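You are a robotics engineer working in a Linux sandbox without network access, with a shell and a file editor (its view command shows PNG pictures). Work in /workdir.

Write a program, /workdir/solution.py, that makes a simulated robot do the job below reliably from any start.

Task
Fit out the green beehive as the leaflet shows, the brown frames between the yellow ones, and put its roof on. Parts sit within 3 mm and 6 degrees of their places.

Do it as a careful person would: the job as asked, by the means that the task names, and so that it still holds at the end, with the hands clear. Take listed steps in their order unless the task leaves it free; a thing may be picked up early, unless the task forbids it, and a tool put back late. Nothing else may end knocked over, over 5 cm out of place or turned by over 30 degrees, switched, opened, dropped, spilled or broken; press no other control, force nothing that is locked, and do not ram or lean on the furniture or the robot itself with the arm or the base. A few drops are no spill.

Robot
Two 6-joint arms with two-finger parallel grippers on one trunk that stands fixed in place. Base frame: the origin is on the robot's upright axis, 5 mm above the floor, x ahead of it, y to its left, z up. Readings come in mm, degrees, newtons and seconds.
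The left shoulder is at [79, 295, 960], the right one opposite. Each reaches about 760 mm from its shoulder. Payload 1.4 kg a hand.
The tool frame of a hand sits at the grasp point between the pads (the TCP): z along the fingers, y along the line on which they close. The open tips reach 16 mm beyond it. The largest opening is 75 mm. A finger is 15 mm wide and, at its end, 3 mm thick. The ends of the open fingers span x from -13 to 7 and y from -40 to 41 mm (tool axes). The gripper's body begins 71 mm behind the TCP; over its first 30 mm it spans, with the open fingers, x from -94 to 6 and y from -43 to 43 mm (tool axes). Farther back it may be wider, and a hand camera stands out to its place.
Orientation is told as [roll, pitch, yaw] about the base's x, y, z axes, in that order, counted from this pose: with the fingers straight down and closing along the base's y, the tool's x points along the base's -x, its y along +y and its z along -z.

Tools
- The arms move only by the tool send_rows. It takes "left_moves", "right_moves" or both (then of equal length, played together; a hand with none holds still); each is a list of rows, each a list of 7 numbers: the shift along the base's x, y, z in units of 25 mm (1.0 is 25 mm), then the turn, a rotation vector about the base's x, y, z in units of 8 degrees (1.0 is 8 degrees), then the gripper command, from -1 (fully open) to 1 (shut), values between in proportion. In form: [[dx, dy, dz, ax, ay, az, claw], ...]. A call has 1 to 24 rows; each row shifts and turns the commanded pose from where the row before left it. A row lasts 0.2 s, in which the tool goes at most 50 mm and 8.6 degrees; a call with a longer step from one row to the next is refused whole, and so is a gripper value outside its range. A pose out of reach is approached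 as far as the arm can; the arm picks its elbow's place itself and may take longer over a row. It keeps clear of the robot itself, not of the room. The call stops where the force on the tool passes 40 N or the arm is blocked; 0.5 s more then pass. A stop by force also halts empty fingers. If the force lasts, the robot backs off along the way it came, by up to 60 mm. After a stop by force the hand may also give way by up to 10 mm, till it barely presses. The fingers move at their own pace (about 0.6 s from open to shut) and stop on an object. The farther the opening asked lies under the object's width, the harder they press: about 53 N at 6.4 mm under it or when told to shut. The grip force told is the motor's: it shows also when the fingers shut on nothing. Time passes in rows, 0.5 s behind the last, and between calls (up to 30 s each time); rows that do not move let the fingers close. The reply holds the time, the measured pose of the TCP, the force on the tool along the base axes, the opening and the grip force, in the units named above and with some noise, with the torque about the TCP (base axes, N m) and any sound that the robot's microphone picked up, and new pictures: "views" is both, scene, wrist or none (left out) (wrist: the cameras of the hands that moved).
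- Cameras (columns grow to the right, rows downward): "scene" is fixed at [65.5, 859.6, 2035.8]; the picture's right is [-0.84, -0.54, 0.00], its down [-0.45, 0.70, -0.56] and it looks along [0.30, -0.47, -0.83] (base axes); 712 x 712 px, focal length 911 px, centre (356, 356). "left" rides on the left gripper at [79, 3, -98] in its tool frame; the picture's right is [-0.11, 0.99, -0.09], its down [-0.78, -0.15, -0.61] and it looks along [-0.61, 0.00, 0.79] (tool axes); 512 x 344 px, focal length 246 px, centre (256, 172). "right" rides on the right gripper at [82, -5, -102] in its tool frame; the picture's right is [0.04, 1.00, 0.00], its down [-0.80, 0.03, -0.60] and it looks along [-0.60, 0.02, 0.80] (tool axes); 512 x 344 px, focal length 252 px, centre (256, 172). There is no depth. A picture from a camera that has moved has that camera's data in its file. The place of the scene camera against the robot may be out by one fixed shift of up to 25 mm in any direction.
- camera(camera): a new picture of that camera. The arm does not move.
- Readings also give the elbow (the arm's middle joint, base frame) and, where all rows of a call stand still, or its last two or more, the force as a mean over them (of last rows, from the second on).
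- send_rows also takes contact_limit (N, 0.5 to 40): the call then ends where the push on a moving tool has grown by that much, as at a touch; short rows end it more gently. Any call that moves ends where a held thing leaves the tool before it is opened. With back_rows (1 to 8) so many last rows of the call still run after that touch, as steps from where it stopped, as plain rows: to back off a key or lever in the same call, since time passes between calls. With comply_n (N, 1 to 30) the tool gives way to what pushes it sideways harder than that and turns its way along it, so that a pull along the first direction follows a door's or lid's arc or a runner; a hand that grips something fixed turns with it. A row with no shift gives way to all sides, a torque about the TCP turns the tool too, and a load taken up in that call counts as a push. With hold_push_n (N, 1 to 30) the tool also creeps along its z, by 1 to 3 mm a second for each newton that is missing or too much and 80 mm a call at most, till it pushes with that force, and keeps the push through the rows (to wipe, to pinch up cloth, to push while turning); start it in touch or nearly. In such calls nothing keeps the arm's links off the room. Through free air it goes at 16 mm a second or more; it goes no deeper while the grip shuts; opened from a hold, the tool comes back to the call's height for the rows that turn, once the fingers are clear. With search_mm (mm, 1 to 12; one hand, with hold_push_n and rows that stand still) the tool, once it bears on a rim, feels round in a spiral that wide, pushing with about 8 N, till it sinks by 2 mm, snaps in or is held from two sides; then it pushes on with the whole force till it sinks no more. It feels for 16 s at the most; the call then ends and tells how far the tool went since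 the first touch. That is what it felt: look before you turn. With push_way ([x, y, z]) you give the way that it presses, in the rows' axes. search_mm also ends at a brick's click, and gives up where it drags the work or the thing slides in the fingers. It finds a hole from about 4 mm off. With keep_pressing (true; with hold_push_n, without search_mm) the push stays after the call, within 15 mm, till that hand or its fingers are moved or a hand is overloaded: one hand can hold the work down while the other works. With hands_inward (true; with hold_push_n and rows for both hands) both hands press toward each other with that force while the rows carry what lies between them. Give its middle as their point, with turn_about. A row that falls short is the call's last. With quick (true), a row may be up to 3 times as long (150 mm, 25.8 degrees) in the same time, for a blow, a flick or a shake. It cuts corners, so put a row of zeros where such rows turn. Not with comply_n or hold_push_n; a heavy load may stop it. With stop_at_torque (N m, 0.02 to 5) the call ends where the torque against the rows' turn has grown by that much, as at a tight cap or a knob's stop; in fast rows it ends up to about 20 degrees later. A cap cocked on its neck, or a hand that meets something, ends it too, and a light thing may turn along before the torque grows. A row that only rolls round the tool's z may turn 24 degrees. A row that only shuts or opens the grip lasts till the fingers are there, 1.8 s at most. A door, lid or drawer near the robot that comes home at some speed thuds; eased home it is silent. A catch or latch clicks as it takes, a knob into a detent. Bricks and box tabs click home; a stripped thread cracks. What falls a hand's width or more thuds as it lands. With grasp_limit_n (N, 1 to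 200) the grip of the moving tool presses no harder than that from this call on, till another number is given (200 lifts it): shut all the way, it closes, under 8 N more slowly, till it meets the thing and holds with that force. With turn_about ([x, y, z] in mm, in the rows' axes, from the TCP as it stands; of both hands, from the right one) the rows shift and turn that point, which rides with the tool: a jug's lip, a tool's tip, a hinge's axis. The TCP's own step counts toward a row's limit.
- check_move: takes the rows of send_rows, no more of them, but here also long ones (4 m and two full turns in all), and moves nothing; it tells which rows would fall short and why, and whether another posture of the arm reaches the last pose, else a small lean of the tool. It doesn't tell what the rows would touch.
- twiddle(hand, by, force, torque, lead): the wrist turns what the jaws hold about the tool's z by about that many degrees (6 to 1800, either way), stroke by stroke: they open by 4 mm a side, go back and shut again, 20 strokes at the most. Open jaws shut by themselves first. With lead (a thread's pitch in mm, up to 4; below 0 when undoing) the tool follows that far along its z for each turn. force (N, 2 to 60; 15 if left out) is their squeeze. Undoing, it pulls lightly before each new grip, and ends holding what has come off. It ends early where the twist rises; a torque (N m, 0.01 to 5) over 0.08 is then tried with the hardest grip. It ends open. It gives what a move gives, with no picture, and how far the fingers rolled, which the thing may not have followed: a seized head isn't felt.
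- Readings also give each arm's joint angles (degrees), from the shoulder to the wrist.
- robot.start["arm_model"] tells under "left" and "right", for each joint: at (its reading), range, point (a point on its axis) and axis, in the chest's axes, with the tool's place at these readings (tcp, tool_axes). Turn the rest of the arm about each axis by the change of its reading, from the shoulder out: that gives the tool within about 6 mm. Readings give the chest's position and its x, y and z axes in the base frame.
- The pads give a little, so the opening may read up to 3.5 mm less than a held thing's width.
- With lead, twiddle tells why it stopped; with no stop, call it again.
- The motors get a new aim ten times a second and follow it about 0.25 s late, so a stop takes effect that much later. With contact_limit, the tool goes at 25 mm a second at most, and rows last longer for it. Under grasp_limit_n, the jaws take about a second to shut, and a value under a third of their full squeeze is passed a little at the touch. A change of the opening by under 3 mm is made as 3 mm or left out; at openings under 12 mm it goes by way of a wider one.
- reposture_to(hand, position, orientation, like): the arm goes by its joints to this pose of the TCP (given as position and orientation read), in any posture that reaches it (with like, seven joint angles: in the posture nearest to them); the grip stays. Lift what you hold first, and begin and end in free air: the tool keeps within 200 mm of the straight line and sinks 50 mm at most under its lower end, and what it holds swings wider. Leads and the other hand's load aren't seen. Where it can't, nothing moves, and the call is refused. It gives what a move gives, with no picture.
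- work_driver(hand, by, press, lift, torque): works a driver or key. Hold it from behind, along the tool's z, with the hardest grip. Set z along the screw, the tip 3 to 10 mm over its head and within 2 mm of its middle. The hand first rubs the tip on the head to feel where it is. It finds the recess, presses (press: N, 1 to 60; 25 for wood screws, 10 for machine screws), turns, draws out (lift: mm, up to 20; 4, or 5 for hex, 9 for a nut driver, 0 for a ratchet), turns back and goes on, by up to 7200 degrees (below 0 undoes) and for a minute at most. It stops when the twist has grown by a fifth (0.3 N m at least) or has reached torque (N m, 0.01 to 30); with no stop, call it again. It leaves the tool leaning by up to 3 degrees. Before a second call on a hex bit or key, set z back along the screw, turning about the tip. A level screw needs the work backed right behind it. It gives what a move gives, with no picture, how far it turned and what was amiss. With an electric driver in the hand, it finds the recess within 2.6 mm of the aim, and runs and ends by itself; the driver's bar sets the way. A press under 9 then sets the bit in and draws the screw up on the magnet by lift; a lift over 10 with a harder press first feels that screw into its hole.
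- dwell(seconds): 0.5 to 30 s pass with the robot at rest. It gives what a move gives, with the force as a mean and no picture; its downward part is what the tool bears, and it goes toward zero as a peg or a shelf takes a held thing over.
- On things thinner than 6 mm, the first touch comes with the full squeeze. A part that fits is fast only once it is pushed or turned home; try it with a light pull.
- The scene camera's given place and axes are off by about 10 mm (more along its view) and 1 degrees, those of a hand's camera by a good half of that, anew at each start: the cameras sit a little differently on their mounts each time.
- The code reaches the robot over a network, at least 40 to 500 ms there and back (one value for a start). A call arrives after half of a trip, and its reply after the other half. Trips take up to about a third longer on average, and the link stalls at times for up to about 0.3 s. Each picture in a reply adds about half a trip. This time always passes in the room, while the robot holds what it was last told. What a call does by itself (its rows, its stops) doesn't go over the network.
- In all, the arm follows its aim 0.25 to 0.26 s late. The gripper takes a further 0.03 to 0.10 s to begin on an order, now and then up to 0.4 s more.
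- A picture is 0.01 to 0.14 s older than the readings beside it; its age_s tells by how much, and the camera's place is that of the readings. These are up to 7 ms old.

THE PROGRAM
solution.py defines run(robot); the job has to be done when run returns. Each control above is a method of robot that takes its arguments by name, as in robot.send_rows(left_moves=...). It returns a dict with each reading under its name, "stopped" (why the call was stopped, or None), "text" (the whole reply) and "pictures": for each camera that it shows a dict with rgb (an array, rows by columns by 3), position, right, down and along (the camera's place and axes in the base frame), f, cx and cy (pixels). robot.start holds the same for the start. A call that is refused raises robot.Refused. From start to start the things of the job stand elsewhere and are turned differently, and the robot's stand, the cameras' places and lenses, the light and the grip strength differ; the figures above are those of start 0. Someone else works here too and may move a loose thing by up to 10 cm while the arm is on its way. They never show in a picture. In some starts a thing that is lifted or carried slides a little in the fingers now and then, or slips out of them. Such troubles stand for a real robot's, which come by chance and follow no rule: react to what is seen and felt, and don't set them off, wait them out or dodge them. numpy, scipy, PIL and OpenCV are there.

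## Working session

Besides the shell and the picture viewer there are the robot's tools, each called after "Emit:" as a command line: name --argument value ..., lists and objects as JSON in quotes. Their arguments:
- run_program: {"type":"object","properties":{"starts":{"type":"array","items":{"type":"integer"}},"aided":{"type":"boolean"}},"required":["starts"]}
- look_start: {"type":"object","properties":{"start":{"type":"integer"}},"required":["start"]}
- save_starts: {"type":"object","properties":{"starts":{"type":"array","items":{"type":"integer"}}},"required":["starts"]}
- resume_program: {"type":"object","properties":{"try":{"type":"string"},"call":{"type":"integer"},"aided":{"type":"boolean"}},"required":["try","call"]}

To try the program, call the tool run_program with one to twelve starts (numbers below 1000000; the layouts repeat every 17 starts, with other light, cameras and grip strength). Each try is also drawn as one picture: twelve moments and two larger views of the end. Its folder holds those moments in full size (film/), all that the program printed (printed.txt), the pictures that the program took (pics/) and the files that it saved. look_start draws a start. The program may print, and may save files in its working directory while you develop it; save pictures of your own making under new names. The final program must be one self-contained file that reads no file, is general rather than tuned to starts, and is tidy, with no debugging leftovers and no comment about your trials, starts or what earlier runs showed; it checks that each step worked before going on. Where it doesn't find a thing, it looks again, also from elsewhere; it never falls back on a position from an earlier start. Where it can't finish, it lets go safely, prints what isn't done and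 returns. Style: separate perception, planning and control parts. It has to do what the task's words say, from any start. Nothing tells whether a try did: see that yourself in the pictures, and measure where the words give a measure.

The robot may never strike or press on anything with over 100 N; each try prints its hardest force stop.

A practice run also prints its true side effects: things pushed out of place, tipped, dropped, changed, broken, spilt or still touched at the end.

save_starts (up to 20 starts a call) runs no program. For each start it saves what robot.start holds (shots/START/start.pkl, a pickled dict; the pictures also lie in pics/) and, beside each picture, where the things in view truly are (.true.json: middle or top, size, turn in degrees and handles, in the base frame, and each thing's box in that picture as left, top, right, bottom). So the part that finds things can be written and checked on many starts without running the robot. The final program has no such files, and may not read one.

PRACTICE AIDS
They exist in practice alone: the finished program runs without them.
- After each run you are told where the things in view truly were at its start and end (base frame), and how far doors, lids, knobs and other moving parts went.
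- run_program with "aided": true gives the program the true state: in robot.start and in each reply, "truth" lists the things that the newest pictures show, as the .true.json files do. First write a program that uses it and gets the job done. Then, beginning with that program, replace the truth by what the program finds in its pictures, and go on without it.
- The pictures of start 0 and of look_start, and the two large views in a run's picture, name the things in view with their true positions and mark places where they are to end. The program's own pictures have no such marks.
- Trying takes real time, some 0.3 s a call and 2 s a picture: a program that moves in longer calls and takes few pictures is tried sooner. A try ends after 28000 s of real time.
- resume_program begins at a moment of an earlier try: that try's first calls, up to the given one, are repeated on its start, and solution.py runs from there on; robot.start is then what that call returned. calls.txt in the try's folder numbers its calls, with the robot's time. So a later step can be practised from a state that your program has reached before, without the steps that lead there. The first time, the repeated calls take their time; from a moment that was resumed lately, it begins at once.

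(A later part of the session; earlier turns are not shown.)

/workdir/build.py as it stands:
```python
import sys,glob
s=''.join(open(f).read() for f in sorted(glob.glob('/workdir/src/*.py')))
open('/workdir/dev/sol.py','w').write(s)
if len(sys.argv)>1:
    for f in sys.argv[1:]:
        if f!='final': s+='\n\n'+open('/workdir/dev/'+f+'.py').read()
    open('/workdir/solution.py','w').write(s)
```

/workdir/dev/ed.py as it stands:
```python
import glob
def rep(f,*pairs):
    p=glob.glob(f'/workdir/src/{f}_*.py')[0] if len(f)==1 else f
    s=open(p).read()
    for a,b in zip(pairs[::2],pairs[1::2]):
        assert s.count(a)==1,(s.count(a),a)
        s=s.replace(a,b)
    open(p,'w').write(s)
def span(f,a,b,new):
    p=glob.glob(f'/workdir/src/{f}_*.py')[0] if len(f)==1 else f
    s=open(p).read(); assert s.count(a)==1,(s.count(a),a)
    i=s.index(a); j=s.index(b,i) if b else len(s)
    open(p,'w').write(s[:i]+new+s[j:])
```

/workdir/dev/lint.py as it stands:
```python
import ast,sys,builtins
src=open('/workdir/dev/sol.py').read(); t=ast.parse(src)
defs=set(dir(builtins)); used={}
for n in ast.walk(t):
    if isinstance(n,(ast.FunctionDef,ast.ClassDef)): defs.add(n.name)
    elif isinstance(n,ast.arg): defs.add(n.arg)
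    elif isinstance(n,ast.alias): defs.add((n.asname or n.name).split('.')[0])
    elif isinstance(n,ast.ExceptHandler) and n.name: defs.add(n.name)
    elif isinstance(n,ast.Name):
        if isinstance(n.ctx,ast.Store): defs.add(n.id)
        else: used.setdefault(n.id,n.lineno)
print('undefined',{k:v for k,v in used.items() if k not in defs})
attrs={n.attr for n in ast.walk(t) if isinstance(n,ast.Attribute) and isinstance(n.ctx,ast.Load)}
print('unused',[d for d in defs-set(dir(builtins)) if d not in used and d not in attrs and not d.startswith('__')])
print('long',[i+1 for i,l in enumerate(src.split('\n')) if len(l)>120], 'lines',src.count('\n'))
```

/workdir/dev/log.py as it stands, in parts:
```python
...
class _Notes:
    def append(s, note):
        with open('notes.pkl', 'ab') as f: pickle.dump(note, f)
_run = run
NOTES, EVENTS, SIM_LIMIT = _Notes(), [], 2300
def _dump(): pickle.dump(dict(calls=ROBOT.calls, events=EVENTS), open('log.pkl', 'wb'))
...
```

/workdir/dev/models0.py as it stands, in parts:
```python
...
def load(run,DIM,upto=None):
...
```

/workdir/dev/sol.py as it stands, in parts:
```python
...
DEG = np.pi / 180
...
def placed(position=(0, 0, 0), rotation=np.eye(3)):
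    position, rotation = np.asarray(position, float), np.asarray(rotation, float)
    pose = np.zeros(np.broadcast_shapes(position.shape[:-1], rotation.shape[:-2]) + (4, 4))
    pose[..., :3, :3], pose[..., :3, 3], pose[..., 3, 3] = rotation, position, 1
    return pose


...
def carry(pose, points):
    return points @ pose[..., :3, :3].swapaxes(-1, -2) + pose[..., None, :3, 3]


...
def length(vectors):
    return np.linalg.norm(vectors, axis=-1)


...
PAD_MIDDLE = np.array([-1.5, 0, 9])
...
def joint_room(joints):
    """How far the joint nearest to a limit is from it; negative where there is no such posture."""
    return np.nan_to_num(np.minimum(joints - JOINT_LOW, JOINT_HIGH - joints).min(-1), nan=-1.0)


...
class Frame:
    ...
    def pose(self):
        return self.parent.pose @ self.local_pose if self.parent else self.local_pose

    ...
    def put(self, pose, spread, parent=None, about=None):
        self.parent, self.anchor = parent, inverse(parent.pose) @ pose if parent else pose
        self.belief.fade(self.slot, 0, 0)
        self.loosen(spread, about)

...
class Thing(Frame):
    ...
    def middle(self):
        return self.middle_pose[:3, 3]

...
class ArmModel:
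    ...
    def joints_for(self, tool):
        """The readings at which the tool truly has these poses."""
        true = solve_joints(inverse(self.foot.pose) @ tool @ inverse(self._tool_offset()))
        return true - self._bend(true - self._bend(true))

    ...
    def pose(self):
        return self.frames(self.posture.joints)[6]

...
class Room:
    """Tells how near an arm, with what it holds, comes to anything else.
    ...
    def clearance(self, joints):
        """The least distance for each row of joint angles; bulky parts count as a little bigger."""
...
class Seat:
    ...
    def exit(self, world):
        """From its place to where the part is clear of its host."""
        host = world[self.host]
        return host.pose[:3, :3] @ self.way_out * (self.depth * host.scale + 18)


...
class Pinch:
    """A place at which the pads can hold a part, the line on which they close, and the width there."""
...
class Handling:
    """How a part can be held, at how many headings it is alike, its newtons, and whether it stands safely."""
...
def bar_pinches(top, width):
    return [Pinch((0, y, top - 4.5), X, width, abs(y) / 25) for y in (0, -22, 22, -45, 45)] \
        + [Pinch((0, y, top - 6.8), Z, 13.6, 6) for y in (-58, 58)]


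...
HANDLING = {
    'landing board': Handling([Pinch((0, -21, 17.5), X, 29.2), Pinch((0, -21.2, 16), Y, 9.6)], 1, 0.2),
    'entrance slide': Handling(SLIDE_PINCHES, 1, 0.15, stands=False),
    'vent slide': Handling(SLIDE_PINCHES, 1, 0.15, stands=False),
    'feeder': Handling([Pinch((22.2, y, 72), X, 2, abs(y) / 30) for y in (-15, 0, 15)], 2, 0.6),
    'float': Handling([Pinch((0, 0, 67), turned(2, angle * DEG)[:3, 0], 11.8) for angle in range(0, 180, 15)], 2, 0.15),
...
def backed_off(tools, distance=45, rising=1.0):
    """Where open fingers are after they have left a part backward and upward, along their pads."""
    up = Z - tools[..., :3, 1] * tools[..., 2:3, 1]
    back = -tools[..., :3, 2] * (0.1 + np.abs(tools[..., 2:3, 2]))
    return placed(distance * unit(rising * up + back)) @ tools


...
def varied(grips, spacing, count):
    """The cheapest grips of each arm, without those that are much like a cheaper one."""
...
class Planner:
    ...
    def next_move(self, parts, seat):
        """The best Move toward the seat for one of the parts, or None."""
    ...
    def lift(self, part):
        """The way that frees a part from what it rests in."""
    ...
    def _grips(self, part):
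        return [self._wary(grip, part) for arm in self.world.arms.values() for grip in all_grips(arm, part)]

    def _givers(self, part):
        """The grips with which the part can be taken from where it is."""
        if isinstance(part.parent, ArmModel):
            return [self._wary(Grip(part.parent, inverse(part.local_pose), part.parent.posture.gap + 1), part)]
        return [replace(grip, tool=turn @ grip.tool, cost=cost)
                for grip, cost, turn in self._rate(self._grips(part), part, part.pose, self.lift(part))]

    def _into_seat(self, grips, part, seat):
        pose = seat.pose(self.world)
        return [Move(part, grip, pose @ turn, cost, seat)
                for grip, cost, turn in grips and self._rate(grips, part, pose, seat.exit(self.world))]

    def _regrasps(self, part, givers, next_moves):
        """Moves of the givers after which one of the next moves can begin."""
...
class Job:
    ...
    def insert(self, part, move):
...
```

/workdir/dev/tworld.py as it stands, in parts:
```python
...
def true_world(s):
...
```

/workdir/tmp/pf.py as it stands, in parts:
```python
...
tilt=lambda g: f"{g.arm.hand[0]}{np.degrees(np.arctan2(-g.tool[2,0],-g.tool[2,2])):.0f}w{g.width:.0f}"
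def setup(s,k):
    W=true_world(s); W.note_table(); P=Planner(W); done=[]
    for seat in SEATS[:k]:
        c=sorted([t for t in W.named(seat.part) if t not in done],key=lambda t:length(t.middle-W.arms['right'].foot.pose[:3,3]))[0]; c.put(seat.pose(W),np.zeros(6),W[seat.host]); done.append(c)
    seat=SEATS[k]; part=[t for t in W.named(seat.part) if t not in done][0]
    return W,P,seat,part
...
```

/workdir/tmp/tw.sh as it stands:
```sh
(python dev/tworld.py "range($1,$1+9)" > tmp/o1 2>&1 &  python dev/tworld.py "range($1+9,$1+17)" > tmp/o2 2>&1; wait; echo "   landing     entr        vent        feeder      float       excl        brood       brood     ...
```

```bash
cd /workdir && sed -n '/^def box/,$p' src/b_shapes.py | head -120; grep -n "^class\|^def \|    def " src/b_shapes.py; cat > tmp/p2.py <<'E'
import sys; sys.path.insert(0,'/workdir/tmp')
from pf import *
for s in (28,):
    W,P,seat,part=setup(s,13); pose=seat.pose(W); print('yaw',np.degrees(np.arctan2(pose[1,0],pose[0,0])))
    out=[]
    for g in P._grips(part):
        for t in HANDLING['roof'].turns:
            tool=pose@t@g.tool; q=g.arm.joints_for(np.array([tool,placed(seat.exit(W))@tool,backed_off(tool)]))
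            if np.isfinite(q).all(): out.append((round(float(joint_room(q).min()/DEG),1),tilt(g),(q/DEG).round().tolist()))
    for o in sorted(out)[::-1][:8]: print(o)
for s in range(17,34):
    W,P,seat,part=setup(s,13); last=P._into_seat(P._grips(part),part,seat); print(s,W['hive'].middle[:2].round(),len(last),end='; ')
E
python tmp/p2.py
```

```text
def box(xs, ys, zs, material):
    low, high = np.sort([xs, ys, zs]).T
    return BOX, low, high, MATERIAL_INDEX[material]


def slab(width, depth, zs, material):
    return box((-width / 2, width / 2), (-depth / 2, depth / 2), zs, material)


def post(diameter, zs, material, at=(0, 0), kind=POST):
    """An upright cylinder; as a HOLE it is bored through the first solid of its shape."""
    half = np.array(BOTH_WAYS) * diameter / 2
    return (kind,) + box(at[0] + half, at[1] + half, zs, material)[1:]


class Shape:
    """A union of boxes and upright cylinders, with sample points along their edges."""

    SPACING = 2.0

    def __init__(self, solids):
        self.kind, self.low, self.high, self.material = (np.array(column) for column in zip(*solids))
        self.bounds = np.array([self.low.min(0), self.high.max(0)])
        self.middle = self.bounds.mean(0)
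        self.core = np.average((self.low + self.high) / 2, 0, np.prod(self.high - self.low, 1))
        self.radius = length(self.bounds[1] - self.middle)
        lines = [line for solid in zip(self.kind, self.low, self.high) for line in self._lines(*solid)]
        self.edge_points, self.edge_ways = (np.vstack(column) for column in zip(*lines))
        hull = np.vstack([points[np.unique(np.r_[0:len(points):8, -1])] for points, _ in lines])
        self.skin = hull[np.unique(np.round(hull / 4), axis=0, return_index=True)[1]]

    def _straight(self, first, last):
        count = max(1, int(length(last - first) / self.SPACING))
        shares = (np.arange(count)[:, None] + 0.9) / (count + 0.8)
        return first + shares * (last - first), np.tile(unit(last - first), (count, 1))

    def _lines(self, kind, low, high):
        if kind == BOX:
            corners = grid(*zip(low, high))
            return [self._straight(a, b) for a, b in itertools.combinations(corners, 2) if (a != b).sum() == 1]
        radius = (high[0] - low[0]) / 2
        angles = np.linspace(0, 2 * np.pi, int(2 * np.pi * radius / self.SPACING), endpoint=False)
        spokes = np.c_[np.cos(angles), np.sin(angles), 0 * angles]
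        return [(np.r_[low[:2] + radius, z] + radius * spokes, np.cross(Z, spokes)) for z in (low[2], high[2])]

    def edges(self, eye):
        """Points and directions of the edges, with the outlines of the cylinders as seen from `eye`."""
        lines = [(self.edge_points, self.edge_ways)]
        for low, high in zip(self.low[self.kind == POST], self.high[self.kind == POST]):
            radius = (high[0] - low[0]) / 2
            away = eye[:2] - low[:2] - radius
            for side in BOTH_WAYS:
                angle = np.arctan2(away[1], away[0]) + side * np.arccos(radius / max(length(away), radius))
                foot = low[:2] + radius * (1 + np.array([np.cos(angle), np.sin(angle)]))
                lines.append(self._straight(np.r_[foot, low[2]], np.r_[foot, high[2]]))
        return [np.vstack(column) for column in zip(*lines)]

    def cast(self, eye, rays):
        """For each ray: how far it goes, and the material and the outward normal where it ends."""
        rays = np.where(np.abs(rays) < 1e-9, 1e-9, rays)
        first, second = ((bound - eye).T[:, None] / rays.T[..., None]
                         for bound in (self.low + 0.02, self.high - 0.02))
        near, far = np.minimum(first, second), np.maximum(first, second)
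        for i in np.flatnonzero(self.kind != BOX):
            away = eye[:2] - (self.low[i, :2] + self.high[i, :2]) / 2
            radius = (self.high[i, 0] - self.low[i, 0]) / 2 + (0.05 if self.kind[i] == HOLE else -0.05)
            a, b = (rays[:, :2] ** 2).sum(1), rays[:, :2] @ away
            square = b * b - a * (away @ away - radius ** 2)
            root = np.where(square > 0, np.sqrt(np.abs(square)), -1e3)
            near[:2, :, i], far[:2, :, i] = (-b - root) / a, (-b + root) / a
        entry = near.max(0)
        for i in np.flatnonzero(self.kind == HOLE):
            inside = (entry[:, 0] >= near[0, :, i]) & (entry[:, 0] <= far[0, :, i])
            entry[inside, 0] = near[0, inside, 0] = far[0, inside, i]
            entry[:, i] = np.inf
        entry[(entry > far.min(0)) | (entry < 0)] = np.inf
        each, solid = np.arange(len(rays)), entry.argmin(1)
        normals = -np.sign(rays) * np.eye(3)[near[:, each, solid].argmax(0)]
        return entry[each, solid], self.material[solid], normals

    def distance(self, points):
        """The signed distance of points from the shape, its holes taken as filled."""
        solid = self.kind != HOLE
        half = (self.high - self.low)[solid] / 2
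        offsets = np.abs(points[:, None] - self.low[solid] - half)
        posts = self.kind[solid] == POST
        offsets[:, posts, 0], offsets[:, posts, 1] = length(offsets[:, posts, :2]), 0
        return outside(offsets - half).min(1)


def outside(excess):
    """The signed distance from a box, given by how much a point exceeds its half sizes."""
    return length(np.maximum(excess, 0)) + np.minimum(excess.max(-1), 0)


# The hive's frame has its origin under the middle of the box, the feeder's end at +x, the front at -y.
FRONT, RIM, LEDGE = -70.0, 142.5, 119.0
ENTRANCE_X, VENT_X = -50.2, 55.4
FEED_HOLE, CELL_HOLE = (79.4, 30.1), (-56.2, 0)


def hive_solids():
    solids = [slab(245.2, 140, (0, 14.1), 'green')]
    spacers = [(-105, -100), (-79.8, -66.1), (-45.8, -32.1), (-11.7, 2.2), (22.2, 33.1), (47.5, 69.2),
               (89.5, 105.5)]
    for side in BOTH_WAYS:
        def pair(a, b, middle=0.0):
            return middle + side * a, middle + side * b
        solids += [box((-122.6, 122.6), pair(63.3, 70), (0, RIM), 'green'),
                   box(pair(116.1, 122.6), (-70, 70), (0, RIM), 'green'),
                   box((-116.1, 116.1), pair(54.1, 63.3), (14.1, LEDGE), 'liner'),
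                   box(pair(106.8, 116.1), (-63.3, 63.3), (14.1, 134.9), 'liner'),
                   box(pair(29.3, 42.2, ENTRANCE_X), (FRONT, FRONT - 32.3), (1.4, 7.2), 'metal'),
                   box(pair(35.8, 42.2, ENTRANCE_X), (FRONT, FRONT - 32.3), (7.2, 14.2), 'metal'),
                   box(pair(29.3, 42.2, ENTRANCE_X), (FRONT, FRONT - 28.1), (14.2, 17.1), 'metal')]
        solids += [box(xs, pair(54.1, 63.3), (LEDGE, 125.7), 'metal') for xs in spacers]
        for x in (ENTRANCE_X, VENT_X):
            solids += [box(pair(20.95, 25.1, x), (FRONT, FRONT - 5.55), (21.2, 59.2), 'metal'),
                       box(pair(16.1, 25.1, x), (FRONT - 5.55, FRONT - 8.2), (21.2, 55.4), 'metal')]
    for x in (ENTRANCE_X, VENT_X):
38:def box(xs, ys, zs, material):
43:def slab(width, depth, zs, material):
47:def post(diameter, zs, material, at=(0, 0), kind=POST):
53:class Shape:
58:    def __init__(self, solids):
69:    def _straight(self, first, last):
74:    def _lines(self, kind, low, high):
83:    def edges(self, eye):
95:    def cast(self, eye, rays):
118:    def distance(self, points):
128:def outside(excess):
139:def hive_solids():
144:        def pair(a, b, middle=0.0):
163:def rack_solids():
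174:def feeder_solids():
183:def frame_solids(material):
187:def slide_solids(material):
yaw -94.0
(-8.4, 'r64w17', [[6.0, 57.0, 43.0, 59.0, 63.0, 68.0], [6.0, 66.0, 14.0, 80.0, 63.0, 68.0], [4.0, 66.0, 16.0, 81.0, 63.0, 71.0]])
17 [517. 132.] 44; 18 [589. -38.] 4; 19 [ 528. -132.] 37; 20 [561.  63.] 7; 21 [547. -77.] 9; 22 [564. -68.] 5; 23 [520. 150.] 43; 24 [540. -38.] 12; 25 [554. -62.] 8; 26 [ 550. -103.] 10; 27 [526. -90.] 31; 28 [570. -90.] 0; 29 [522.  79.] 24; 30 [470. 195.] 90; 31 [539. -72.] 6; 32 [521. -52.] 56; 33 [523. 147.] 51; 
```

```bash
cd /workdir && sed -n '158,211p' src/b_shapes.py; cat > tmp/p2.py <<'E'
import sys; sys.path.insert(0,'/workdir/tmp')
from pf import *
r=pickle.load(open('shots/28/start.pkl','rb')); print([(j['range']) for j in r['arm_model']['right']['joints']] if 'joints' in r['arm_model']['right'] else r['arm_model']['right'])
for s in (28,18,22,31):
    W,P,seat,part=setup(s,13); pose=seat.pose(W); print(s,'yaw',np.degrees(np.arctan2(pose[1,0],pose[0,0])).round(), part.scale)
    out=[]
    for g in P._grips(part):
        for t in HANDLING['roof'].turns:
            tool=pose@t@g.tool; q=g.arm.joints_for(np.array([tool,placed(28*Z)@tool,placed(seat.exit(W))@tool,backed_off(tool)]))
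            if np.isfinite(q[:2]).all(): out.append(((joint_room(q)[[1,0,2,3]]/DEG).round().tolist(),tilt(g),(q[1]/DEG).round().tolist()))
    for o in sorted(out)[::-1][:3]: print(o)
    print(max(abs(int(tilt(g)[1:-3])) for g in P._grips(part)))
E
python tmp/p2.py
```

```text
        solids += [box((x - 25.1, x + 25.1), (FRONT, FRONT - 8.2), (18.4, 21.2), 'metal'),
                   box((x - 13, x + 13), (FRONT, FRONT - 0.2), (23.2, 41.5), 'black')]
    return solids


def rack_solids():
    solids = [slab(194, 128, (0, 4.6), 'wood')]
    for ys in ((-64, -55.4), (55.4, 64)):
        solids.append(box((-97, 97), ys, (92, 112), 'wood'))
        for side in BOTH_WAYS:
            solids.append(box((88 * side, 97 * side), ys, (4.6, 92), 'wood'))
            solids += [box((a * side, b * side), ys, (112, 116.7), 'wood') for a, b in ((8, 27.5), (48.5, 65.5),
                                                                                       (87, 97))]
    return solids


def feeder_solids():
    solids = [slab(46.4, 100.2, (0, 2.4), 'blue')]
    for side in BOTH_WAYS:
        solids += [box((21.3 * side, 23.2 * side), (-50.1, 50.1), (0, 83.7), 'blue'),
                   box((-23.2, 23.2), (48.3 * side, 50.1 * side), (0, 83.7), 'blue'),
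                   box((-8.8, 8.8), (50.1 * side, 61.9 * side), (70, 83.7), 'blue')]
    return solids


def frame_solids(material):
    return [slab(17.8, 123.9, (91.9, 105.7), material), slab(17.7, 97.7, (0, 91.9), 'comb')]


def slide_solids(material):
    return [slab(39.9, 4, (0, 59.9), material), box((-6.7, 6.7), (-21.7, -2), (44.4, 59.5), material)]


SHAPES = {name: Shape(solids) for name, solids in {
    'hive': hive_solids(),
    'rack': rack_solids(),
    'holder': [slab(120, 50, (0, 5.1), 'dark wood'), box((-60, 60), (-3.8, 2.2), (5.1, 28), 'dark wood'),
               box((-60, 60), (7.5, 13.6), (5.1, 28), 'dark wood')],
    'landing board': [slab(70, 52, (0, 5.2), 'white'), box((-14.6, 14.6), (-26, -16.4), (5.2, 21.2), 'white')],
    'entrance slide': slide_solids('yellow'),
    'vent slide': slide_solids('vent'),
    'feeder': feeder_solids(),
    'float': [slab(38.3, 91.5, (0, 6.7), 'cork'), post(11.8, (6.7, 75), 'handle')],
    'excluder': [slab(12, 124, (103.3, 116.8), 'white'), slab(3.4, 105.1, (0, 103.3), 'grating')],
    'any frame': frame_solids('any bar'),
    'brood frame': frame_solids('brown'),
    'honey frame': frame_solids('yellow'),
    'crown board': [slab(229.5, 124.3, (0, 7.5), 'board'), slab(43.5, 15.3, (7.5, 25.2), 'pale'),
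                    post(31.9, (0, 7.5), 'board', FEED_HOLE, HOLE), post(22.9, (0, 7.5), 'board', CELL_HOLE, HOLE)],
    'feed bung': [post(39.6, (8.4, 23.8), 'red'), post(29.8, (0, 8.4), 'red')],
    'cell plug': [post(30.7, (8.4, 23.6), 'orange'), post(21, (0, 8.4), 'orange')],
    'roof': [slab(98.7, 16, (39.5, 60.7), 'handle'), slab(261.6, 156.6, (33.5, 39.5), 'lid'),
             slab(262, 156.8, (0, 33.5), 'green')],
}.items()}
{'at': [-41.09, 4.24, 0.0, 93.5, 82.0, 90.55, -40.95], 'range': [[-148.0, 173.0], [-88.0, 118.0], [0.0, 0.0], [2.0, 175.0], [-88.0, 88.0], [2.0, 178.0], [-118.0, 118.0]], 'point': [[60.0, -300.0, -40.9], [75.1, -313.1, 0.0], [75.1, -313.1, 0.0], [89.8, -325.9, 263.3], [278.8, -490.8, 289.7], [308.8, -517.0, 215.9], [279.0, -491.4, 180.4]], 'axis': [[0.0, 0.0, 1.0], [0.6573, 0.7536, 0.0], [0.0, 0.0, 0.0], [0.6573, 0.7536, 0.0], [0.6573, 0.7536, 0.0], [-0.7536, 0.6573, -0.0045], [-0.0029, -0.0102, -0.9999]], 'slides': [False, False, False, False, False, False, False], 'tcp': [234.6, -492.7, 49.6], 'tool_axes': [[-1.0, 0.0026, 0.0029], [0.0025, 0.9999, -0.0102], [-0.0029, -0.0102, -0.9999]]}
28 yaw -94.0 1.0528455284552845
([11.0, 21.0, -8.0, -6.0], 'r64w17', [6.0, 59.0, 33.0, 68.0, 63.0, 68.0])
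([-5.0, 15.0, -57.0, -8.0], 'r60w17', [7.0, 66.0, 17.0, 78.0, 59.0, 69.0])
([-8.0, 6.0, -57.0, -57.0], 'r56w17', [8.0, 67.0, 14.0, 82.0, 55.0, 69.0])
68
18 yaw -102.0 1.032520325203252
([30.0, 32.0, 23.0, 30.0], 'r64w17', [12.0, 51.0, 52.0, 36.0, 56.0, 45.0])
([29.0, 29.0, 29.0, 28.0], 'r68w17', [11.0, 49.0, 60.0, 27.0, 59.0, 41.0])
([26.0, 26.0, 26.0, 25.0], 'r72w17', [10.0, 47.0, 66.0, 16.0, 62.0, 37.0])
88
22 yaw -86.0 0.9878048780487805
([28.0, 28.0, 28.0, 27.0], 'l72w16', [-21.0, 55.0, 55.0, 16.0, -60.0, -33.0])
([26.0, 26.0, 26.0, 25.0], 'l76w16', [-21.0, 54.0, 62.0, 4.0, -62.0, -27.0])
([25.0, 30.0, 19.0, 26.0], 'l68w16', [-22.0, 57.0, 47.0, 27.0, -57.0, -37.0])
88
31 yaw -85.0 0.975609756097561
([34.0, 36.0, 28.0, 34.0], 'l64w16', [-24.0, 51.0, 56.0, 27.0, -52.0, -38.0])
([33.0, 33.0, 33.0, 32.0], 'l68w16', [-24.0, 49.0, 63.0, 18.0, -55.0, -34.0])
([31.0, 31.0, 31.0, 29.0], 'l72w16', [-23.0, 48.0, 69.0, 8.0, -57.0, -30.0])
88
```

```bash
cd /workdir/dev && python - <<'E'
from ed import rep, span
rep('e',"for x in (0, 15)], 2, 3.2)","for x in (0, 15, 30)], 2, 3.2)","(0, 0, 130), 36,","(0, 0, 130), 31,")
E
cd .. && python build.py && cat > tmp/p2.py <<'E'
import sys; sys.path.insert(0,'/workdir/tmp')
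from pf import *
W,P,seat,part=setup(28,13); m=P.next_move([part],seat); print(m and (tilt(m.grip),m.taker and tilt(m.taker),m.cost))
for s in (23,6):
    W,P,seat,part=setup(s,9); out=[]
    W0=true_world(s); far=max([t for t in W0.things if 'frame' in t.name],key=lambda t:length(t.middle-W0.arms['right'].foot.pose[:3,3])); part.put(far.pose,np.zeros(6),W['rack'])
    print(s,part.middle.round(),'rack',W['rack'].middle.round(),np.degrees(np.arctan2(W['rack'].pose[1,0],W['rack'].pose[0,0])).round(),'hive',W['hive'].middle.round(),np.degrees(np.arctan2(W['hive'].pose[1,0],W['hive'].pose[0,0])).round(),P.lift(part),[(t.name,t.middle[:2].round().tolist()) for t in W0.things if 'frame' in t.name])
    for g in P._grips(part):
      for turn in HANDLING[part.name].turns:
        tool=part.pose@turn@g.tool; q=g.arm.joints_for(np.array([placed(f*P.lift(part))@tool for f in (0,.33,.66,1)]+[backed_off(tool)]))
        if joint_room(q[:4]).min()>0*DEG:
            R=Room(W,g.arm,g.width+3,poses={part:None}); c=R.clearance(np.nan_to_num(q))
            out.append((round(float(c[:4].min()),1),c.round().tolist(),(joint_room(q)/DEG).round().tolist(),tilt(g),round(carry(g.tool,PAD_MIDDLE[None])[0,1])))
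    for o in sorted(out)[::-1][:6]: print('  ',o)
    print(len(P._givers(part)))
E
python tmp/p2.py
```

```text
('l48w17', 'r72w17', np.float64(12.405539005502774))
23 [686. -22.  71.] rack [653. -88.  57.] 63.0 hive [520. 150.  69.] -59.0 [  0.     0.   109.73] [('honey frame', [669.0, -55.0]), ('brood frame', [619.0, -154.0]), ('brood frame', [636.0, -121.0]), ('honey frame', [686.0, -22.0])]
   (4.2, [4.0, 7.0, 9.0, 23.0, -2.0], [23.0, 22.0, 19.0, 13.0, 32.0], 'l76w17', 44)
   (4.2, [4.0, 7.0, 9.0, 23.0, -2.0], [23.0, 22.0, 19.0, 13.0, 32.0], 'l76w17', -44)
   (3.1, [4.0, 3.0, 6.0, 20.0, 3.0], [27.0, 28.0, 26.0, 22.0, 35.0], 'l80w17', 44)
   (3.1, [4.0, 3.0, 6.0, 20.0, 3.0], [27.0, 28.0, 26.0, 22.0, 35.0], 'l80w17', -44)
   (-6.2, [-6.0, -6.0, -6.0, 5.0, -16.0], [41.0, 41.0, 40.0, 37.0, 47.0], 'l80w17', 21)
   (-6.2, [-6.0, -6.0, -6.0, 5.0, -16.0], [41.0, 41.0, 40.0, 37.0, 47.0], 'l80w17', -21)
2
6 [686. -22.  71.] rack [653. -88.  57.] 63.0 hive [520. 150.  69.] -59.0 [  0.     0.   109.73] [('honey frame', [669.0, -55.0]), ('brood frame', [619.0, -154.0]), ('brood frame', [636.0, -121.0]), ('honey frame', [686.0, -22.0])]
   (4.2, [4.0, 4.0, 4.0, 20.0, -7.0], [23.0, 22.0, 19.0, 13.0, 32.0], 'l76w17', 44)
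   (4.2, [4.0, 4.0, 4.0, 20.0, -7.0], [23.0, 22.0, 19.0, 13.0, 32.0], 'l76w17', -44)
   (4.1, [4.0, 6.0, 8.0, 16.0, -2.0], [27.0, 28.0, 26.0, 22.0, 35.0], 'l80w17', 44)
   (4.1, [4.0, 6.0, 8.0, 16.0, -2.0], [27.0, 28.0, 26.0, 22.0, 35.0], 'l80w17', -44)
   (-7.3, [-7.0, -2.0, 20.0, 40.0, -0.0], [15.0, 19.0, 23.0, 28.0, 7.0], 'r-180w13', 56)
   (-7.3, [-7.0, -2.0, 20.0, 40.0, -0.0], [15.0, 19.0, 23.0, 28.0, 7.0], 'r-180w13', -56)
0
```

```bash
cd /workdir/dev && python - <<'E'
from ed import rep, span
rep('e',"(0.1 + np.abs(tools[..., 2:3, 2]))","(0.01 + tools[..., 2:3, 2] ** 2)","for y in (0, -22, 22, -45, 45)]","for y in (0, -20, 20, -40, 40, -54, 54)]")
E
cd .. && python build.py && python tmp/p2.py
```

```text
('l48w17', 'r72w17', np.float64(12.28331457612399))
23 [686. -22.  71.] rack [653. -88.  57.] 63.0 hive [520. 150.  69.] -59.0 [  0.     0.   109.73] [('honey frame', [669.0, -55.0]), ('brood frame', [619.0, -154.0]), ('brood frame', [636.0, -121.0]), ('honey frame', [686.0, -22.0])]
   (8.0, [9.0, 8.0, 9.0, 16.0, 7.0], [31.0, 31.0, 30.0, 26.0, 32.0], 'l80w17', 39)
   (8.0, [9.0, 8.0, 9.0, 16.0, 7.0], [31.0, 31.0, 30.0, 26.0, 32.0], 'l80w17', -39)
   (5.0, [5.0, 5.0, 5.0, 20.0, 3.0], [27.0, 26.0, 24.0, 18.0, 28.0], 'l76w17', 39)
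   (5.0, [5.0, 5.0, 5.0, 20.0, 3.0], [27.0, 26.0, 24.0, 18.0, 28.0], 'l76w17', -39)
   (2.0, [2.0, 2.0, 2.0, 26.0, -2.0], [20.0, 19.0, 14.0, 4.0, 22.0], 'l72w17', 39)
   (2.0, [2.0, 2.0, 2.0, 26.0, -2.0], [20.0, 19.0, 14.0, 4.0, 22.0], 'l72w17', -39)
4
6 [686. -22.  71.] rack [653. -88.  57.] 63.0 hive [520. 150.  69.] -59.0 [  0.     0.   109.73] [('honey frame', [669.0, -55.0]), ('brood frame', [619.0, -154.0]), ('brood frame', [636.0, -121.0]), ('honey frame', [686.0, -22.0])]
   (3.7, [4.0, 4.0, 4.0, 13.0, 2.0], [31.0, 31.0, 30.0, 26.0, 32.0], 'l80w17', 39)
   (3.7, [4.0, 4.0, 4.0, 13.0, 2.0], [31.0, 31.0, 30.0, 26.0, 32.0], 'l80w17', -39)
   (0.2, [0.0, 0.0, 0.0, 18.0, -2.0], [27.0, 26.0, 24.0, 18.0, 28.0], 'l76w17', 39)
   (0.2, [0.0, 0.0, 0.0, 18.0, -2.0], [27.0, 26.0, 24.0, 18.0, 28.0], 'l76w17', -39)
   (-2.8, [-3.0, -3.0, -2.0, 25.0, -6.0], [20.0, 19.0, 14.0, 4.0, 22.0], 'l72w17', 39)
   (-2.8, [-3.0, -3.0, -2.0, 25.0, -6.0], [20.0, 19.0, 14.0, 4.0, 22.0], 'l72w17', -39)
2
```

```bash
cd /workdir/dev && python - <<'E'
from ed import rep, span
rep('e',"for y in (0, -20, 20, -40, 40, -54, 54)]","for y in (0, -18, 18, -33, 33, -41, 41)]")
rep('/workdir/dev/log.py',"[], 2300","[], 6000")
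E
cd .. && python build.py && python tmp/p2.py | cut -c1-110 && bash tmp/tw.sh 17
```

```text
('l48w17', 'r72w17', np.float64(12.28331457612399))
23 [686. -22.  71.] rack [653. -88.  57.] 63.0 hive [520. 150.  69.] -59.0 [  0.     0.   109.73] [('honey fra
   (7.0, [8.0, 7.0, 9.0, 17.0, 8.0], [30.0, 30.0, 29.0, 26.0, 31.0], 'l80w17', 40)
   (7.0, [8.0, 7.0, 9.0, 17.0, 8.0], [30.0, 30.0, 29.0, 26.0, 31.0], 'l80w17', -40)
   (5.9, [6.0, 6.0, 6.0, 20.0, 3.0], [26.0, 25.0, 23.0, 17.0, 27.0], 'l76w17', 40)
   (5.9, [6.0, 6.0, 6.0, 20.0, 3.0], [26.0, 25.0, 23.0, 17.0, 27.0], 'l76w17', -40)
   (2.9, [3.0, 3.0, 3.0, 12.0, 1.0], [35.0, 35.0, 34.0, 31.0, 36.0], 'l80w17', 32)
   (2.9, [3.0, 3.0, 3.0, 12.0, 1.0], [35.0, 35.0, 34.0, 31.0, 36.0], 'l80w17', -32)
6
6 [686. -22.  71.] rack [653. -88.  57.] 63.0 hive [520. 150.  69.] -59.0 [  0.     0.   109.73] [('honey fram
   (4.6, [5.0, 5.0, 5.0, 14.0, 3.0], [30.0, 30.0, 29.0, 26.0, 31.0], 'l80w17', 40)
   (4.6, [5.0, 5.0, 5.0, 14.0, 3.0], [30.0, 30.0, 29.0, 26.0, 31.0], 'l80w17', -40)
   (1.0, [1.0, 1.0, 1.0, 18.0, -1.0], [26.0, 25.0, 23.0, 17.0, 27.0], 'l76w17', 40)
   (1.0, [1.0, 1.0, 1.0, 18.0, -1.0], [26.0, 25.0, 23.0, 17.0, 27.0], 'l76w17', -40)
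   (-0.1, [-0.0, -0.0, -0.0, 2.0, -1.0], [9.0, 11.0, 8.0, 0.0, 11.0], 'r84w17', 17)
   (-0.1, [-0.0, -0.0, -0.0, 2.0, -1.0], [9.0, 11.0, 8.0, 0.0, 11.0], 'r84w17', -17)
2
   landing     entr        vent        feeder      float       excl        brood       brood       honey       honey       crown       bung        plug        roof
17 l-0/0       l12Hr124Hl44/2 l-0Hr-88Hl44/2 l32/1       l36/1       r64/8       r64/5       r64Hl48/1   r68Hl40/1   r80Hl32/3   r-4Tl48/2   l32/3       l-16/2      l40/1       26
18 l4/0        r-24Hl72Hr44/1 r-28Hl72Hr44/1 l24Tr40/1   l-4Tr36/1   r48/3       r60/3       r64/5       r52/2       r60Hl48/5   r-0Tr44/2   r36/3       r48/4       l12Tr60/5   31
19 r-0/0       l44Hr96Hl44/1 l28Hr124Hl44/1 r24/1       r44/2       r28/1       r36/1       r40/2       r32/1       r48/6       r-36/1      r-24/1      r-36/2      l24Tr44/2   24
20 l-0/0       l44/3       l16Hr96Hl44/2 l44/2       r44/2       r52/4       r64/4       r72/9       r56/3       r64Hl28/3   r48/6       r40/4       l24/3       l40Hr72/3   21
21 l12/0       l20Hr96Hl-44/1 r36Hl124Hr44/2 l20Tr32/1   r52/4       r36/2       r36/1       r36/1       r36/1       r32/5       l48/2       r32/4       r28/3       l52/3       26
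22 r-0/0       l-28Hr68/3  l-12Hr72Hl48/2 r64/5       l-0Tr32/1   r40/2       r40/2       r44/2       r40/1       r48/6       r-0Tr32/1   r32/4       l36/4       l32Tr-28Hl68/2 29
23 l-0/0       l4Hr96Hl44/2 l-16Hr-68Hl44/2 l36/1       l44/2       r60/8       r60/4       r60/4       r68Hl44/1   XXX         r48/3       l28/4       l-8/2       l24/1       33
24 l-0/0       l44/2       l40/6       r32/1       l28Tr28/1   r40/2       r48/2       r56/3       r44/2       r64Hl32/3   r-4Tr44/2   r-40/2      l32/3       l28Tr52/3   21
25 l4/0        l44/6       l44/3       l28Tr32/1   l60/7       r44/3       r52/3       r60/4       r48/2       r64Hl48/4   r40/2       r-28/2      l40/3       l20Tr48/3   17
lookouts dist, angle, elev [[246.0, 298.0, 411.0], [56.0, 92.0, 112.0], [10.0, 27.0, 55.0]]
26 r-0/0       r48/3       r44/2       l24Tr28/0   r28/0       r36/1       r44/2       r48/2       r40/1       r48/6       r-36/1      r24/2       r32/3       l24Tr-36/1  13
27 l-0/0       r-24Hl72Hr44/2 r-20Hl72Hr44/2 l56/3       r40/2       r32/2       r40/2       r48/3       r32/1       r48/8       r-8Tr28/1   r16/2       r28/4       l16Tr60/4   27
28 r4/0        r56Hl68/3   l-52Hr44/2  l44Tr32/1   r32/1       r40/2       r48/2       r52/3       r40/2       r52/8       r-4Tr32/1   r32/3       r36/4       l48Hr72/3   16
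29 l-0/0       l-4Hr124Hl44/2 l-28Hr-68Hl44/2 l48/2       l52/4       r48/3       r56/3       r60/4       r52/3       r72Hl24/2   l40/1       l40/4       l-24/2      l36/1       26
30 l-0/0       l44/3       l44/2       l20/0       l20/0       r56/5       r64/4       r72Hl40/1   r60/4       r76Hl36/4   l32/1       l-20/2      l-0/1       l12/2       17
31 r-0/0       r44/3       r44/3       l28Tr28/1   l-28Tr28/1  r36/2       r36/1       r40/1       r36/1       r44/6       r-28Tr28/1  r-36/3      r28/4       l60/5       19
32 l-0/1       l40/3       l44/3       l60/8       l36/1       r68Hl36/2   r68Hl36/1   r68Hl44/1   r68Hl36/1   r56Hl48/6   r-12Tr20/0  r-4/2       r32/5       l52Tr24/0   24
33 l-0/1       l-36Hr-68Hl44/2 l12Hr96Hl44/2 l36/1       l40/2       r60/8       r68/9       r80Hl36/0   r56/3       r64Hl32/3   l32/1       l-40/4      l-8/2       l28/0       29
lookouts dist, angle, elev [[248.0, 315.0, 432.0], [51.0, 92.0, 110.0], [13.0, 28.0, 57.0]]
```

```bash
cd /workdir && cat > tmp/ho.py <<'E'
import sys; sys.path.insert(0,'/workdir/tmp')
from pf import *
ty=lambda g: tilt(g)+'@'+str(round(carry(g.tool,PAD_MIDDLE[None])[0,1]*np.sign(g.tool[1,2]+1e-6)))
for a in sys.argv[1:]:
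    s,k=map(int,a.split(':')); W,P,seat,part=setup(s,k)
    if k==9: W0=true_world(s); far=max([t for t in W0.things if 'frame' in t.name],key=lambda t:length(t.middle-W0.arms['right'].foot.pose[:3,3])); part.put(far.pose,np.zeros(6),W['rack'])
    grips=P._grips(part); gv=varied(P._givers(part),.15,40); last=P._into_seat(grips,part,seat)
    print(a,'givers',[ty(g) for g in gv],'last',sorted({ty(m.grip) for m in last if abs(m.grip.tool[2,2])<.6}))
    t0=time.time(); v=varied(grips,.4,120); mid=P._regrasps(part,v,last); print(len(grips),len(v),'mid',[(ty(m.grip),round(m.cost)) for m in mid],round(time.time()-t0,1))
    print('first',[(ty(m.grip),ty(m.taker),round(m.cost)) for m in P._regrasps(part,gv,mid)][:8])
E
python tmp/ho.py 23:9
```

```text
23:9 givers ['l80w17@40', 'l80w17@32'] last []
1748 132 mid [('r136w17@0', 11), ('r108w17@0', 10), ('r84w17@0', 10), ('r-56w17@0', 10), ('r-84w17@0', 10), ('r-108w17@0', 11), ('r136w17@0', 11), ('r108w17@0', 10), ('r84w17@0', 11), ('r-56w17@0', 11), ('r-84w17@0', 11), ('r-108w17@0', 11), ('r-64w17@-32', 10), ('r-88w17@-32', 11), ('r-112w17@-32', 11), ('r160w17@-32', 12), ('r132w17@-32', 11), ('r104w17@-32', 11), ('r80w17@-32', 11), ('r160w17@-32', 12), ('r132w17@-32', 11), ('r104w17@-32', 10), ('r80w17@-32', 10), ('r-64w17@-32', 11), ('r-88w17@-32', 11), ('r-112w17@-32', 11), ('r-180w13@-56', 14), ('r-180w13@-56', 14), ('r-180w13@-56', 14), ('r-180w13@-56', 14), ('r-180w13@-56', 15), ('r-180w13@-56', 14), ('r-180w13@-56', 14), ('r-180w13@-56', 14), ('r-180w13@-56', 15), ('r-180w13@-56', 16), ('r-180w13@-56', 13)] 3.4
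first []
```

```bash
cd /workdir/dev && python - <<'E'
from ed import rep, span
rep('e',"SLIDE_PINCHES = [","FRAME_PINCHES = bar_pinches(105.7, 17.8) + [Pinch((0, y, 60), X, 17.8, 3) for y in (-42, 42)]\nSLIDE_PINCHES = [",
 "'brood frame': Handling(bar_pinches(105.7, 17.8)","'brood frame': Handling(FRAME_PINCHES","'honey frame': Handling(bar_pinches(105.7, 17.8)","'honey frame': Handling(FRAME_PINCHES")
E
cd .. && python build.py && python tmp/ho.py 23:9 6:9 | grep first; python dev/lint.py; python build.py log tr; cp -r src bak/src_v4
```

```text
first [('l80w17@40', 'r-88w17@-41', 23), ('l80w17@32', 'r-88w17@-41', 27)]
first [('l80w17@40', 'r-88w17@-41', 26)]
undefined {}
unused ['args', '_']
long [] lines 2570
```

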